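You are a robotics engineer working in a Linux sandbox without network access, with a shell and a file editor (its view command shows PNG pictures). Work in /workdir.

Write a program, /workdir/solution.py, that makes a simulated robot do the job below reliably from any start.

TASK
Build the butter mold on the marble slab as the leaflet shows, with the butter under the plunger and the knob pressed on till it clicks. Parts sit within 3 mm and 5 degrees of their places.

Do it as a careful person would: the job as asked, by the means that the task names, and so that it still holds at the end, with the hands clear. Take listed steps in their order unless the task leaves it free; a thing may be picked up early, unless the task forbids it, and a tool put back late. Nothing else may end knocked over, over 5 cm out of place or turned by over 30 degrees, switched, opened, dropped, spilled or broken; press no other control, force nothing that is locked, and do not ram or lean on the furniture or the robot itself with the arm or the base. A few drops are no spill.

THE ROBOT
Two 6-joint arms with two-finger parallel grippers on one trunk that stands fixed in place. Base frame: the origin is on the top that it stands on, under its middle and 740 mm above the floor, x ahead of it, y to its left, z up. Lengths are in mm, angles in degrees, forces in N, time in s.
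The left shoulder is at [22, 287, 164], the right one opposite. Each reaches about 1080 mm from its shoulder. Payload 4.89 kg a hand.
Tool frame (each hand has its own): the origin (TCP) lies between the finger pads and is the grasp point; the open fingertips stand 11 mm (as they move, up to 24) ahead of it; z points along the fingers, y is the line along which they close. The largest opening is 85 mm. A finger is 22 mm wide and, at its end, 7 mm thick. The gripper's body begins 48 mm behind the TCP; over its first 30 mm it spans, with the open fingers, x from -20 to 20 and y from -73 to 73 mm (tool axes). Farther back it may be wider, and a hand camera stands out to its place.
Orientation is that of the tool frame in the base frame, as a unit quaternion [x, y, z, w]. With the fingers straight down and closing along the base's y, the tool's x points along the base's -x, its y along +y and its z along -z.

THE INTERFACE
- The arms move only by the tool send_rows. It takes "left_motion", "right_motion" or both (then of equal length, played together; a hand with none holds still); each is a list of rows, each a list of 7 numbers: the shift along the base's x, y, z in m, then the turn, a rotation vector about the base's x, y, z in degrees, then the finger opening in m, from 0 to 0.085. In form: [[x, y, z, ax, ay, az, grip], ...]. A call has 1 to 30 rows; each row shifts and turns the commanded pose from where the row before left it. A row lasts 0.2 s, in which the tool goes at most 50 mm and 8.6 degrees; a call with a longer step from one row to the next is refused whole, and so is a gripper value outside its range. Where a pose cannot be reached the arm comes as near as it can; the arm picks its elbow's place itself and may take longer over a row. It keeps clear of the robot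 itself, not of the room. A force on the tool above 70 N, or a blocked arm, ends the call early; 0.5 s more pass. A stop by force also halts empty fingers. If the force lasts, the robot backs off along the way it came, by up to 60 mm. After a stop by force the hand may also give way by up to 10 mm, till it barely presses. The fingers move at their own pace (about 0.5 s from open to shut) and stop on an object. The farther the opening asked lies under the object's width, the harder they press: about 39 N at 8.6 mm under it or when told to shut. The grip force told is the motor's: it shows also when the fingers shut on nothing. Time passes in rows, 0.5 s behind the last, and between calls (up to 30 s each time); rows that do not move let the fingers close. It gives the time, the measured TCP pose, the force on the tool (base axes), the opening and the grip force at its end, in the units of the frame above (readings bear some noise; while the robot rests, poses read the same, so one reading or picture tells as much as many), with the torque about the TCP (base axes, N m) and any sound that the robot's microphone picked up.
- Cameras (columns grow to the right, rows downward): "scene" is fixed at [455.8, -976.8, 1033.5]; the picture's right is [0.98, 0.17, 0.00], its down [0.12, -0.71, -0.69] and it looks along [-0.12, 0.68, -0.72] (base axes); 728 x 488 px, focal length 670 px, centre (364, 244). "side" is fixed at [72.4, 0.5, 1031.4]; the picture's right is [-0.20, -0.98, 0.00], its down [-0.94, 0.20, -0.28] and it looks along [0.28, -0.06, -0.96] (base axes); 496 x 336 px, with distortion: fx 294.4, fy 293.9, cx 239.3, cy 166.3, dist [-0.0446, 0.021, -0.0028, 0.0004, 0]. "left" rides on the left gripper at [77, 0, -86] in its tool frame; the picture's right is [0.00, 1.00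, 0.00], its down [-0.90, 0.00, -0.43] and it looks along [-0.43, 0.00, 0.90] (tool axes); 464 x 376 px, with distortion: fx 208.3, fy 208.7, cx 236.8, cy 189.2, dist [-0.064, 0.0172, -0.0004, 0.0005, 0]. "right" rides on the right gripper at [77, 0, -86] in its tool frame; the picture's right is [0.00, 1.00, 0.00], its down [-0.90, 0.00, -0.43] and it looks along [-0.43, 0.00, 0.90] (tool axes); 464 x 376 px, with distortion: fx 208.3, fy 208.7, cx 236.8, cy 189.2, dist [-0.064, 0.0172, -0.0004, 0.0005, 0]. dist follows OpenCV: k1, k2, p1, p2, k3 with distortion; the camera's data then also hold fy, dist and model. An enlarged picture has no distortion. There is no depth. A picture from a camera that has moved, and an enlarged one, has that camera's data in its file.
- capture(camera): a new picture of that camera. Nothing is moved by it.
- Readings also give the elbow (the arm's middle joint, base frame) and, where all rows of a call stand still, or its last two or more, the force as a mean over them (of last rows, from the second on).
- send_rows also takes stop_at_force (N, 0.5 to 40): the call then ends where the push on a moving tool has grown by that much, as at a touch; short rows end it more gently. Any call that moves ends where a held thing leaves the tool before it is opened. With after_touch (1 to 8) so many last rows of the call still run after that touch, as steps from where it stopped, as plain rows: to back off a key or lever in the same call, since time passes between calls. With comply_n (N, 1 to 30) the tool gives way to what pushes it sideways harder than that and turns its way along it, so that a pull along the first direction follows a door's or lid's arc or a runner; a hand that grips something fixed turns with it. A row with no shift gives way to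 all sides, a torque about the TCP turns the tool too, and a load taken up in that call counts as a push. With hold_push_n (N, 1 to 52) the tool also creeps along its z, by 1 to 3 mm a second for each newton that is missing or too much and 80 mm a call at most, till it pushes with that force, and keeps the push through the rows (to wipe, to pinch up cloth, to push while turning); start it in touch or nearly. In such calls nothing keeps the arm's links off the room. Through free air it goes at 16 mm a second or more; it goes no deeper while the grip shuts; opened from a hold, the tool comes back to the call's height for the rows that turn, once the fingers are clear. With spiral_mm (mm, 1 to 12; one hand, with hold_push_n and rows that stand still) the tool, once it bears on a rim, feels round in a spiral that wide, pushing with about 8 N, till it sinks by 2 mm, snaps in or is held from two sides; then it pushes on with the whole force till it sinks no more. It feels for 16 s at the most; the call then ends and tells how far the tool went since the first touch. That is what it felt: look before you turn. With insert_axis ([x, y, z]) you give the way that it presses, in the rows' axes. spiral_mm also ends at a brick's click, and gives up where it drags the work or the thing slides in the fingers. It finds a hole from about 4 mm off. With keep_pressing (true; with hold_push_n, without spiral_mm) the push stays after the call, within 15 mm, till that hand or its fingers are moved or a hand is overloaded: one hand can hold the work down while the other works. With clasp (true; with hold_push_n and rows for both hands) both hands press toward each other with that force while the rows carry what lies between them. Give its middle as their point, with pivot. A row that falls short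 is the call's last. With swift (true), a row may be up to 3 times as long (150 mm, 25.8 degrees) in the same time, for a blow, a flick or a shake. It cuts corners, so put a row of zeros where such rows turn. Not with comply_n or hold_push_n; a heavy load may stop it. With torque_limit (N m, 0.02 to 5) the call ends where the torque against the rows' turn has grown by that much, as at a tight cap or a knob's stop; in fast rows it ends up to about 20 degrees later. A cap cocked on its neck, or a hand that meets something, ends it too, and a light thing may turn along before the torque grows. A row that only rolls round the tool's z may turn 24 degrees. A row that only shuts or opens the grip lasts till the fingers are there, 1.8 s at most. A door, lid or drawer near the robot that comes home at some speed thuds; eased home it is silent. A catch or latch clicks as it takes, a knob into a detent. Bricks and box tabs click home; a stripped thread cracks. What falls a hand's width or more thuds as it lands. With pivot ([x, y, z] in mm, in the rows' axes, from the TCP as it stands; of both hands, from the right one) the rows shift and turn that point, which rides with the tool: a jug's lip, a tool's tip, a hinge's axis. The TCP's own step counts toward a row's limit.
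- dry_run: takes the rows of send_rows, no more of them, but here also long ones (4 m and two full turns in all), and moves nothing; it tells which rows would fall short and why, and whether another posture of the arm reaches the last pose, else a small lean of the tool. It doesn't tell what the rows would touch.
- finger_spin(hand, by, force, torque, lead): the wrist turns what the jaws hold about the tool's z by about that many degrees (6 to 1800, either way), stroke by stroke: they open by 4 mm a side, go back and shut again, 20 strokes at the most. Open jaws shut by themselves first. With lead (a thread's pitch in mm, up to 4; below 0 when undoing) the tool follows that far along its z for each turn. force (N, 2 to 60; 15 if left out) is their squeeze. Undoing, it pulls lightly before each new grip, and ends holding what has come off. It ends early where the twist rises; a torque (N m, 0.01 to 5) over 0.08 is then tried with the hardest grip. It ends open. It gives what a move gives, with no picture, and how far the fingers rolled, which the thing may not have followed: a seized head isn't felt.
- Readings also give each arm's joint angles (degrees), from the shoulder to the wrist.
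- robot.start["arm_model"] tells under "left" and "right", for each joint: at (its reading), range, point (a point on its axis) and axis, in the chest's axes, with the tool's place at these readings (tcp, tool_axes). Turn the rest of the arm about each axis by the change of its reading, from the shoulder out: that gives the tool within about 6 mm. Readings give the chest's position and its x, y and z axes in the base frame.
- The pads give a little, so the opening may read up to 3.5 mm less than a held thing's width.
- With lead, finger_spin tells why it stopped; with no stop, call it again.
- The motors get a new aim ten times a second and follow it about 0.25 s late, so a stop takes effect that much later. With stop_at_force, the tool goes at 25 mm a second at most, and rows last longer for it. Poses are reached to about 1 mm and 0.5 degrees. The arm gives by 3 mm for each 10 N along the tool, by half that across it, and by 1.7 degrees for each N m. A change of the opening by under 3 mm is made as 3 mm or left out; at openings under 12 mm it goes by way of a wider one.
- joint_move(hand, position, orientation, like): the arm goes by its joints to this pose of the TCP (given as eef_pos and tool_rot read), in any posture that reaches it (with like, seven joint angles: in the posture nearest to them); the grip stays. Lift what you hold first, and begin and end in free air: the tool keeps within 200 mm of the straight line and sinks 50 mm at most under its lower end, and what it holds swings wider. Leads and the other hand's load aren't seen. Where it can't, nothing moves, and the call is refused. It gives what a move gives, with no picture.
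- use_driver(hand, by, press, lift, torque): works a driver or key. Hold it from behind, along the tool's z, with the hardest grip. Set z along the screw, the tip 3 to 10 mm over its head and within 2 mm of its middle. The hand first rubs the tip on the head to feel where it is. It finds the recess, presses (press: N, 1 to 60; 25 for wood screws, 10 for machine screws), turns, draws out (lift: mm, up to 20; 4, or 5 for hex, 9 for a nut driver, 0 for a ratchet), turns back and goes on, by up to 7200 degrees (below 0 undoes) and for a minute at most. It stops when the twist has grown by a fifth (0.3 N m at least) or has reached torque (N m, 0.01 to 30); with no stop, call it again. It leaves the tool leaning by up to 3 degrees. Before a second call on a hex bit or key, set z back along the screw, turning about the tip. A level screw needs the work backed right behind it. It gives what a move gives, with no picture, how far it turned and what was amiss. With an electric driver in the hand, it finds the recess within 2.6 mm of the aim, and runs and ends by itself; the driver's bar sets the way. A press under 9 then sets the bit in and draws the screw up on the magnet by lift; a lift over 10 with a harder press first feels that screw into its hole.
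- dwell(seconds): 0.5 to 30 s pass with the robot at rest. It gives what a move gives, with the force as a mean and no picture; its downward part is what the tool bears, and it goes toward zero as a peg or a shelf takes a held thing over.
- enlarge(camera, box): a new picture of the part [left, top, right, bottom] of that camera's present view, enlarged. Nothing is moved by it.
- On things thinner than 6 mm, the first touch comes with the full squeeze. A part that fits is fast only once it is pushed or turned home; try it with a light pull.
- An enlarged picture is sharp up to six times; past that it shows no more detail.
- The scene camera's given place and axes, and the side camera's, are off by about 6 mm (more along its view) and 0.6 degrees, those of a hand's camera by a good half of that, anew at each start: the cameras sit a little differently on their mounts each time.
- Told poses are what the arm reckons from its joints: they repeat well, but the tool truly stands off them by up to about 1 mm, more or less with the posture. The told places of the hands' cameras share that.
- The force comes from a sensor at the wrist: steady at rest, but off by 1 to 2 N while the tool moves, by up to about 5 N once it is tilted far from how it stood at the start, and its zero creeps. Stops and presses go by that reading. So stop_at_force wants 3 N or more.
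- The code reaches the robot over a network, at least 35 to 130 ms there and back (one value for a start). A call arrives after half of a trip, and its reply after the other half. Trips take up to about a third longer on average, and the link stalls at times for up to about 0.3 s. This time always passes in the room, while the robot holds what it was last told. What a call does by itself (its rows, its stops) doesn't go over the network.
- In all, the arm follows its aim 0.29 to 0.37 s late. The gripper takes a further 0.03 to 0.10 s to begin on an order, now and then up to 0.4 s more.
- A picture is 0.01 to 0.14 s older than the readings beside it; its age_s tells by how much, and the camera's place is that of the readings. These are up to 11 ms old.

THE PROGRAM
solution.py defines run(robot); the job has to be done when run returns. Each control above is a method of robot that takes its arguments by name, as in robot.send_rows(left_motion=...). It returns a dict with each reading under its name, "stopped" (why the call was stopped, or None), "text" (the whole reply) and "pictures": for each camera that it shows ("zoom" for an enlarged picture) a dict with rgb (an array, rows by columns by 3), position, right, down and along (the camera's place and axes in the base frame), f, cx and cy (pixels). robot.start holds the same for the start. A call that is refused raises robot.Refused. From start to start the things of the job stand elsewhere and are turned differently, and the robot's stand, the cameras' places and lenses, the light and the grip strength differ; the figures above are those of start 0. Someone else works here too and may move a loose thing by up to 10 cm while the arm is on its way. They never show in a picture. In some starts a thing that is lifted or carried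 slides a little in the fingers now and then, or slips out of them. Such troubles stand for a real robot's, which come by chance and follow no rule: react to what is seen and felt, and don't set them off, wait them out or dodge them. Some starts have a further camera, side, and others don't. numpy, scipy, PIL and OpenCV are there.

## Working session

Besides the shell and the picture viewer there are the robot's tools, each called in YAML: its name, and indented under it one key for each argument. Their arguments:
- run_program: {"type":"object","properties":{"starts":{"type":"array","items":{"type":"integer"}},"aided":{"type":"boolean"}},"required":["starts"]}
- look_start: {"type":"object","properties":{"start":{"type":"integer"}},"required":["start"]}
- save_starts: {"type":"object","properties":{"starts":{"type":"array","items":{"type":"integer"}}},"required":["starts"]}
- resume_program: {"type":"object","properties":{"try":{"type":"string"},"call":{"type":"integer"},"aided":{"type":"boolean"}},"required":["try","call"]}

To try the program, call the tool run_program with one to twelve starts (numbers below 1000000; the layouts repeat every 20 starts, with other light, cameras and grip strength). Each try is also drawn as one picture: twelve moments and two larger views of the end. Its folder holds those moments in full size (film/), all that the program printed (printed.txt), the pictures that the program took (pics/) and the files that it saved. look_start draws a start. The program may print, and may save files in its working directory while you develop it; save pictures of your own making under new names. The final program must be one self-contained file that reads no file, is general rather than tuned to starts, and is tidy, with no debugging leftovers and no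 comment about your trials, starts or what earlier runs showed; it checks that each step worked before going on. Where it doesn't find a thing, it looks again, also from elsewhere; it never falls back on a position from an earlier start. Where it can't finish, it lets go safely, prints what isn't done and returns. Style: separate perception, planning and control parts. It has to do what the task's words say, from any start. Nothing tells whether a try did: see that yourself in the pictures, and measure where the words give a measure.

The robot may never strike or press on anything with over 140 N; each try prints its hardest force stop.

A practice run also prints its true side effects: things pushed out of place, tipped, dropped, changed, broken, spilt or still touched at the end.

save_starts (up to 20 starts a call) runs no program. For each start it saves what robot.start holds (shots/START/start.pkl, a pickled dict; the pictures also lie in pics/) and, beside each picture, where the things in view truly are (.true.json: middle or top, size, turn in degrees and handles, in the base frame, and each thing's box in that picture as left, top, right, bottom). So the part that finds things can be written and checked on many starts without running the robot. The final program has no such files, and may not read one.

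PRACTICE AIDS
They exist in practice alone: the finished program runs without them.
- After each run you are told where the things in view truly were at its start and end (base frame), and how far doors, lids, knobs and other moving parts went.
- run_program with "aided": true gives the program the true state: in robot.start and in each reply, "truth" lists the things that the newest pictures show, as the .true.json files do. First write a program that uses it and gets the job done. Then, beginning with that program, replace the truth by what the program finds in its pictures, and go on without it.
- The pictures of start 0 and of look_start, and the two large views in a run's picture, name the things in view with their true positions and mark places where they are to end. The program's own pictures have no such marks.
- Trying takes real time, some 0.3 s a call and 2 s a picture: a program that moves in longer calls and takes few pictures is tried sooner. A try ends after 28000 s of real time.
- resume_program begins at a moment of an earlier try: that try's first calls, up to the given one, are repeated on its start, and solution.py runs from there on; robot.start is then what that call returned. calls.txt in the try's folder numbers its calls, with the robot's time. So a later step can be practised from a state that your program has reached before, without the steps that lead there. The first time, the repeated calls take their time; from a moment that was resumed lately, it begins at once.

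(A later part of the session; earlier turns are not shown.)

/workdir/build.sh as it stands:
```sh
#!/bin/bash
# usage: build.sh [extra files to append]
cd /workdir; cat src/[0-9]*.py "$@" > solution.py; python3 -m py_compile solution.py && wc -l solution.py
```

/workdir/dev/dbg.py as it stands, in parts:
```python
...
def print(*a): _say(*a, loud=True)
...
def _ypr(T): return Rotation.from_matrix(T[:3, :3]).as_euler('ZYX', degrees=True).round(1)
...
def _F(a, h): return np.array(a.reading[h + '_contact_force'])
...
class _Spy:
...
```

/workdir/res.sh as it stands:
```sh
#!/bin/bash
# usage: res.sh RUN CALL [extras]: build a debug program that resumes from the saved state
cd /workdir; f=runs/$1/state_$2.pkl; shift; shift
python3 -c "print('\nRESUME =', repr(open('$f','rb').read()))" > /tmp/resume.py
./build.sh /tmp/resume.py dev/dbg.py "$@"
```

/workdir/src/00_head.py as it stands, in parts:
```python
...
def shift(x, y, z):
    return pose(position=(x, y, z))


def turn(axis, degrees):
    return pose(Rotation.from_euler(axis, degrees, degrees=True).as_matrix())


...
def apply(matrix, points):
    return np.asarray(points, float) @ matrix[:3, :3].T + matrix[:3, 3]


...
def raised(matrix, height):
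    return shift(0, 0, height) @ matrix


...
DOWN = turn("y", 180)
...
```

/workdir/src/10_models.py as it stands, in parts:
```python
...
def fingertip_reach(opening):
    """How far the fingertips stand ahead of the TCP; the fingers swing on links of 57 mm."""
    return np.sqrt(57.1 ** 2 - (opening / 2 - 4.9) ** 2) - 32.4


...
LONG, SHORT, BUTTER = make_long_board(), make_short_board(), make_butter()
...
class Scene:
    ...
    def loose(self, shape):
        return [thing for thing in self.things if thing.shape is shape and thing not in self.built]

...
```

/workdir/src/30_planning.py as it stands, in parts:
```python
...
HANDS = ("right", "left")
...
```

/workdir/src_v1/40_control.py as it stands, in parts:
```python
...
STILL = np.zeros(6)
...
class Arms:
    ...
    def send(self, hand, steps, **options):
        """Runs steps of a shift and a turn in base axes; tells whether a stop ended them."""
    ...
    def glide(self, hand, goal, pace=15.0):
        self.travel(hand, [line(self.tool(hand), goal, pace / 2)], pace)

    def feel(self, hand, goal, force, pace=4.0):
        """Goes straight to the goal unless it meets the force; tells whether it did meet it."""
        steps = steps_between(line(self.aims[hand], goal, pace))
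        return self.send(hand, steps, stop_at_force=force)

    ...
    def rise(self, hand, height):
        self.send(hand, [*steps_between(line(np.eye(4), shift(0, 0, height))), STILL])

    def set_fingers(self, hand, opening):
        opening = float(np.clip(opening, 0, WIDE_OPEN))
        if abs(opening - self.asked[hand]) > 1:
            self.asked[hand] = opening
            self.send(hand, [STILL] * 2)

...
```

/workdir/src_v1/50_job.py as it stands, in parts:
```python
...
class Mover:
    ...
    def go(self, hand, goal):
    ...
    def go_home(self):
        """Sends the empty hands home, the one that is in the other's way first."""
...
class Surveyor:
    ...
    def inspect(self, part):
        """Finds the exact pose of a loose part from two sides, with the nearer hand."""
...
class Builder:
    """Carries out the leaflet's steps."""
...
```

View /workdir/runs/019_start45/film.png

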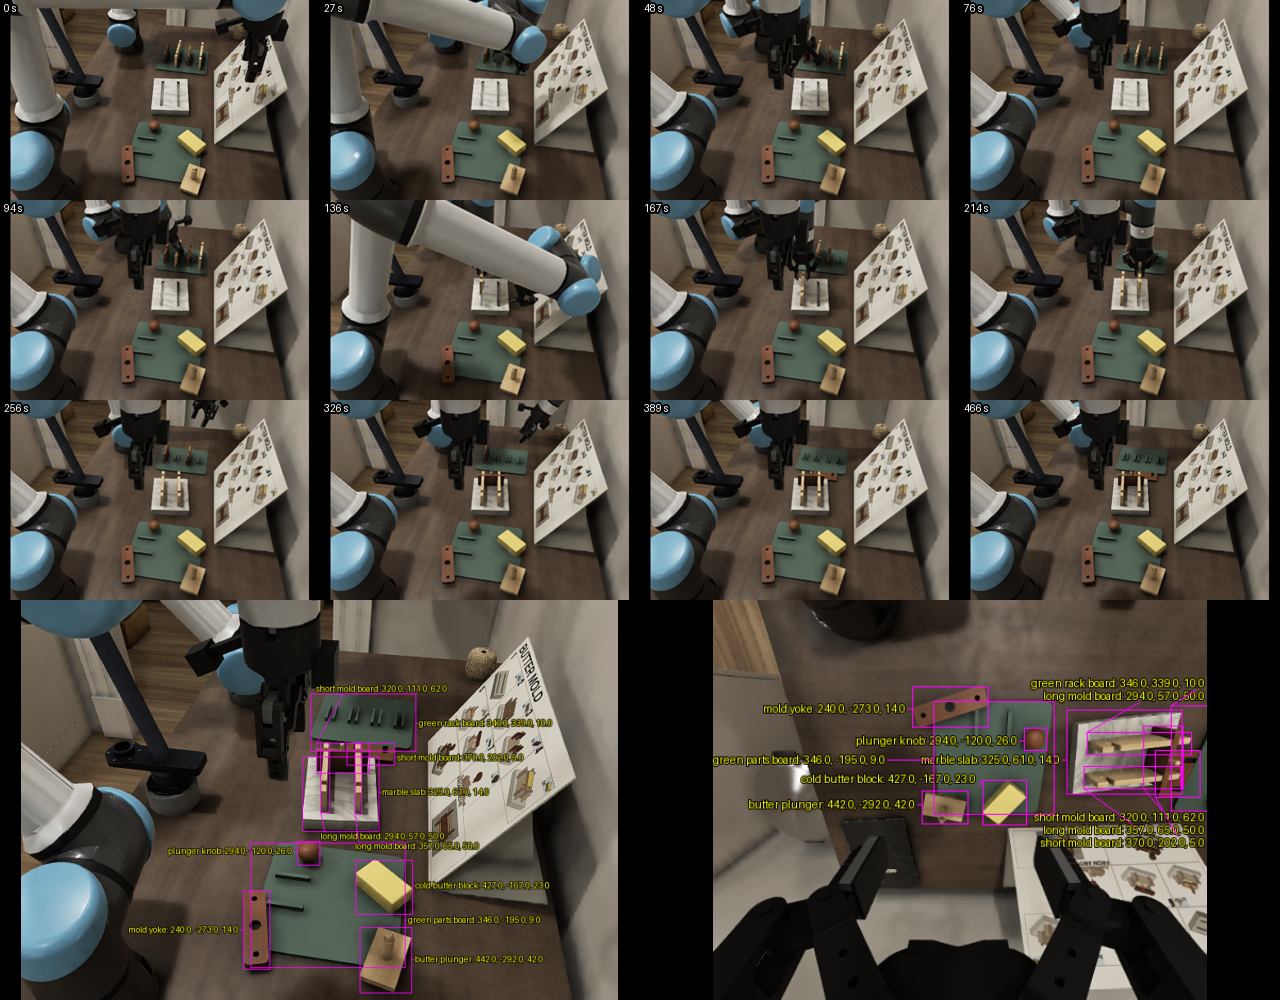

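```bash
cd /workdir; ls runs/019_start45/state*; sed -n 170,190p runs/019_start45/calls.txt | cut -c1-150; cp -r src src_v2; cat > dev/exp9.py <<'EOF'

def run(robot):
    b = Builder(_Spy(robot)); arms, sc, mover = b.arms, b.scene, b.mover
    arms.asked = {h: 85.0 for h in HANDS}
    part = sc.loose(SHORT)[0]
    part.pose = shift(369.4, 200.8, 5) @ turn('x', 90) @ shift(*-SHORT.centre)
    mover.go_home()
    b.eyes.inspect(part)
    hand = 'left'
    for force, opening, step in ((5, 30, (-20, 0, 0)), (8, 30, (0, -8, 0)), (3, 0, (-20, 0, 0))):
        top = apply(part.pose, (0, 0, 26)); top[2] = 10
        tool = shift(*top) @ turn('z', 90) @ DOWN @ shift(0, 0, -fingertip_reach(opening))
        arms.set_fingers(hand, opening)
        mover.go(hand, raised(tool, 110))
        arms.glide(hand, raised(tool, 10))
        arms.feel(hand, raised(tool, -5), 3, 1.5)
        before = part.pose
        print('touch', arms.tool(hand)[:3, 3] - tool[:3, 3])
        arms.send(hand, [STILL] * 3 + [np.r_[step, 0, 0, 0] / 10] * 10 + [STILL] * 2, hold_push_n=force)
        print('F', _F(arms, hand), arms.reading['stopped'], arms.tool(hand)[:3, 3] - tool[:3, 3])
        arms.aims[hand] = arms.tool(hand)
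        arms.rise(hand, 110)
        b.eyes.inspect(part)
        print(force, opening, step, 'moved', part.centre - apply(before, SHORT.centre), _ypr(part.pose))
EOF
./res.sh 019_start45 $(ls runs/019_start45/state* | sed 's/.*state_//;s/.pkl//' | sort -n | tail -1) dev/exp9.py
```

```text
runs/019_start45/state_100.pkl
runs/019_start45/state_129.pkl
runs/019_start45/state_159.pkl
runs/019_start45/state_60.pkl
170 339.3 s send_rows
171 339.4 s enlarge
172 342.9 s send_rows
173 344.3 s send_rows
174 348.6 s send_rows
175 351.1 s send_rows
176 352.4 s send_rows
177 355.2 s send_rows
178 357.0 s send_rows
179 357.1 s enlarge
180 357.2 s enlarge
181 357.4 s enlarge
182 357.6 s enlarge
183 360.7 s send_rows
184 360.8 s enlarge
185 363.9 s send_rows
186 363.9 s enlarge
187 370.5 s send_rows
188 370.6 s enlarge
189 370.7 s enlarge
190 373.2 s send_rows
2118 solution.py
```

resume_program:
  try: "019_start45"
  call: 186

```text
start 45: the program ran to its end; ended at 459 s after 35 calls; force stops 0; side effects: none; picture: runs/022_start45/film.png
truly, at the start (base frame, mm): marble slab middle [325.0, 61.0, 14.0], turned -83.0 degrees; long mold board middle [430.0, 337.0, 38.0], turned -92.0 degrees; short mold board middle [376.0, 339.0, 42.0], turned -92.0 degrees; long mold board middle [322.0, 340.0, 38.0], turned -92.0 degrees; short mold board middle [268.0, 342.0, 42.0], turned -92.0 degrees; cold butter block middle [427.0, -167.0, 23.0], turned -39.0 degrees; butter plunger middle [442.0, -292.0, 42.0], turned 77.0 degrees; mold yoke middle [240.0, -273.0, 14.0], turned -73.0 degrees; plunger knob middle [294.0, -120.0, 26.0], turned 36.0 degrees; butter mold leaflet middle [595.0, 65.0, 133.0], turned -89.0 degrees; green parts board middle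 [346.0, -195.0, 9.0], turned -90.0 degrees; ball of twine middle [626.0, 610.0, 35.0], turned -160.0 degrees; green rack board middle [349.0, 339.0, 10.0], turned -92.0 degrees; notebook middle [581.0, -450.0, 7.0], turned -86.0 degrees
truly, at the end (base frame, mm): marble slab middle [325.0, 61.0, 14.0], turned -83.0 degrees; long mold board middle [294.0, 57.0, 50.0], turned 97.0 degrees; short mold board middle [320.0, 111.0, 62.0], turned -173.0 degrees; long mold board middle [357.0, 65.0, 50.0], turned 97.0 degrees; short mold board middle [332.0, 195.0, 5.0], turned 180.0 degrees; cold butter block middle [427.0, -167.0, 23.0], turned -39.0 degrees; butter plunger middle [442.0, -292.0, 42.0], turned 77.0 degrees; mold yoke middle [240.0, -273.0, 14.0], turned -73.0 degrees; plunger knob middle [294.0, -120.0, 26.0], turned 36.0 degrees; green rack board middle [346.0, 339.0, 10.0], turned -91.0 degrees; butter mold leaflet middle [595.0, 65.0, 133.0], turned -89.0 degrees; green parts board middle [346.0, -195.0, 9.0], turned -90.0 degrees; ball of twine middle [626.0, 610.0, 35.0], turned -160.0 degrees
[169   392] touch [-1.3  0.1 -0.5]
[170   396] F [2.4 0.4 5.1] None [-20.    0.2  -0.7]
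[175   407] 5 30 (-20, 0, 0) moved [-19.1    0.46   0.08] [-0.2  0.2 89.5]
[178   417] touch [-0.51  0.04 -0.3 ]
[179   420] F [-0.1  3.1  5.7] None [-0.11 -8.16 -0.5 ]
[184   433] 8 30 (0, -8, 0) moved [ 0.46 -7.42 -0.33] [-0.2  0.  89.7]
[188   444] touch [ 0.81 -0.05 -0.59]
[189   447] F [ 2.4 -1.1  2.9] None [-19.29  -0.35  -0.79]
[194   459] 3 0 (-20, 0, 0) moved [-19.21   0.19   0.57] [-0.3 -0.  90.4]
```

```bash
cd /workdir; for n in 42 44 46; do echo == $n; awk '/STATE 7/{f=1} f' runs/019_start$n/log.txt | cut -c1-150 | tail -22 | grep -v "fit\|STATE"; done; for n in 40 41 42 43 44 46 47 48 49; do echo == $n; grep "measure butter" runs/019_start$n/log.txt | tail -2| cut -c1-150; done
```

```text
== 42
[298   602] plan_pick seat ('right', 'knob', array([ 262., -143.,   45.]), 'lean', 1, 'open', 58) 0.7s
[299   604]   fingers right 58 gap 58.0 N 0.1
[302   610]   feel right free left [-0.76  1.13 -0.31] F [-0.5 -0.1  0.8] 
[303   612]   fingers right 28 gap 37.6 N 35.1
[308   628]   measure knob 0.81 off [ 1.78 -2.42 42.8  -0.32 -1.81  0.  ] # 59 1.2s
[310   632]   feel right free left [-1.13  0.53  0.2 ] F [-0.2 -0.4 -0.5] 
[312   632]   measure knob 0.81 off [ 0.82 -0.71 13.86  0.44 -0.04  0.  ] # 60 1.3s
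[313   635]   feel right free left [-1.11  0.49  0.24] F [ 0.1 -0.3  0. ] 
[314   637]   feel right stop left [-1.01  0.39 -3.16] F [-0.4 -0.4  1.5] 
[315   638]   fingers right 57.6 gap 58.0 N 0.2
[318   640]   measure knob 0.94 off [ 0.39 -0.35  1.84 -0.07  0.19 -0.  ] # 61 1.2s
[322   652]   fingers right 0 gap 0.0 N 28.6
[324   658]   feel right stop left [-0.1   0.2  -6.27] F [-0.4 -0.5  0.7] 
[325   662]   push right 14 {} [256.1  94.3 173.3] F [-1.2 -1.8 14.3] 
[326   662]       >> send_rows None ['heard: snap']
[326   665]   push right 22 {} [256.5  94.3 174.2] F [-1.7 -0.5 21.4] 
[329   672] END built 8
== 44
[313   665]   feel right free left [-0.69  0.03 -0.46] F [ 0.3 -0.1  0.6] 
[314   667]   fingers right 28 gap 36.8 N 33.3
[320   687]   measure knob 0.78 off [-1.18  0.5  42.16  0.71 -1.    0.  ] # 68 0.9s
[321   690]   feel right free left [-0.67 -0.02  0.02] F [ 1.5 -0.3  0.9] 
[323   690]   measure knob 0.77 off [-0.15 -0.85 13.99 -0.38  0.1   0.  ] # 69 0.9s
[324   692]   feel right free left [-0.53 -0.43  0.28] F [ 1.6 -0.5  0.6] 
[324   692] Trying again: the knob has slid too far in the fingers.
[332   719]   measure knob 0.78 off [ 2.32  1.3  40.24 -0.62 -0.01 -0.  ] # 70 0.9s
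[333   722]   feel right free left [-0.81  1.97  1.19] F [ 1.6 -0.5 -0.3] 
[335   722]   measure knob 0.75 off [ 1.09  1.74 12.99 -0.25  0.19 -0.  ] # 71 1.0s
[336   724]   feel right free left [-0.91  0.73  0.65] F [ 2.1 -0.5 -0.3] 
[338   724]   measure knob 0.75 off [ 0.25  1.11 13.01 -0.21  0.11  0.  ] # 72 1.5s
[339   727]   feel right free left [0.05 1.33 1.23] F [ 1.9 -0.1 -0.4] 
[340   729]   feel right stop left [-0.35  0.13 -2.27] F [ 1.4 -1.1  3.4] 
[341   730]   fingers right 56.8 gap 57.3 N 0.1
[344   733]   measure knob 0.74 off [-0.24  0.13  1.79 -0.49  0.04 -0.  ] # 73 1.1s
[349   749]   fingers left 0 gap 0.0 N 26.0
[351   755]   feel left stop left [-0.5   0.71 -6.22] F [0.5 0.9 0.6] 
[352   755]       >> send_rows None ['heard: snap']
[352   758]   push left 14 {} [259.3  59.2 174.7] F [-1.2  1.1 15. ] 
[355   765] END built 8
== 46
[329   661] plan_pick seat ('right', 'knob', array([ 277., -170.,   45.]), 'lean', 1, 'open', 58) 0.6s
[330   664]   fingers right 58 gap 58.3 N 0.1
[333   669]   feel right free left [-0.43  0.08  1.52] F [ 0.  -0.3  0.2] 
[334   671]   fingers right 28 gap 36.7 N 34.2
[339   683]   measure knob 0.82 off [-0.29 -1.55 40.64 -0.2  -0.1  -0.  ] # 63 0.9s
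[340   686]   feel right free left [-1.01  0.98  0.56] F [-0.1 -0.5  0. ] 
[342   686]   measure knob 0.81 off [ 0.9  -0.91 13.57  0.3  -0.82  0.  ] # 64 1.0s
[343   688]   feel right free left [-0.72  0.8   0.21] F [-0.2 -0.1  0.4] 
[344   690]   feel right stop left [-0.42  0.1  -9.29] F [-0.3  0.  -0.2] 
[345   691]   feel right free left [-0.42  0.2   0.1 ] F [-0.2 -0.1 -0.7] 
[346   692]   feel right free left [-0.52 -0.1  -2.09] F [-0.1 -0.5  5.2] 
[347   695]   fingers right 56.7 gap 57.1 N 0.0
[350   697]   measure knob 0.93 off [ 0.65 -0.32  1.82 -0.06  0.41 -0.  ] # 65 1.1s
[354   708]   fingers left 0 gap 0.0 N 27.3
[356   713]   feel left stop left [-0.32 -0.35 -6.89] F [-0.2 -0.1 -0.8] 
[357   713]       >> send_rows None ['heard: snap']
[357   716]   push left 14 {} [288.9  88.  175.1] F [-0.4  0.7 12.2] 
[360   723] END built 8
== 40
[240   509]   measure butter 0.85 off [ 0.43  0.44 56.   -0.82 -0.56 -0.18] # 52 0.8s
[246   516]   measure butter 0.72 off [ 0.4   0.56 -0.07  2.78  1.69  2.99] # 53 0.8s
== 41
[249   503]   measure butter 0.88 off [ 1.22  0.42 55.89  0.68 -0.4   0.17] # 46 0.9s
[255   510]   measure butter 0.74 off [ 1.22  0.02  0.75  2.01 -0.57  3.22] # 47 0.8s
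== 42
[215   408]   measure butter 0.68 off [ 1.72 -0.45 55.4   0.56  0.13  0.05] # 44 3.4s
[221   418]   measure butter 0.81 off [ 0.97  3.06  1.6   0.67  0.75 -0.06] # 45 0.9s
== 43
[259   476]   measure butter 0.79 off [-0.09  0.3  55.18 -0.95 -0.7  -0.51] # 46 0.8s
[265   483]   measure butter 0.75 off [-1.13 -2.93  2.61 -1.18 -0.57  0.42] # 47 1.1s
== 44
[232   472]   measure butter 0.81 off [ 1.02 -0.11 56.41 -0.77  0.08 -0.06] # 53 0.8s
[238   480]   measure butter 0.77 off [ 0.33  2.26  0.48  0.28 -0.   -0.94] # 54 0.7s
== 46
[254   494]   measure butter 0.81 off [-1.29 -0.06 54.66  0.16  0.23 -0.21] # 49 0.9s
[260   501]   measure butter 0.75 off [-0.87  1.21  0.67 -1.8   0.89  2.23] # 50 1.2s
== 47
[207   442]   measure butter 0.82 off [ 0.65  0.58 57.4   1.32 -0.17 -0.19] # 44 0.9s
[213   450]   measure butter 0.86 off [ 0.4   1.29  0.48  0.3   0.01 -0.07] # 45 0.8s
== 48
[231   471]   measure butter 0.78 off [-0.62 -0.24 54.63 -0.85  0.22 -0.18] # 46 0.9s
[237   477]   measure butter 0.84 off [-0.69  0.42  0.43  0.05 -0.11 -1.5 ] # 47 0.8s
== 49
[213   421]   measure butter 0.88 off [ 1.32 -0.27 55.59 -0.47 -0.3   0.02] # 51 0.8s
[219   428]   measure butter 0.90 off [ 0.15 -1.79  1.58  1.81  0.53  0.02] # 52 0.8s
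```

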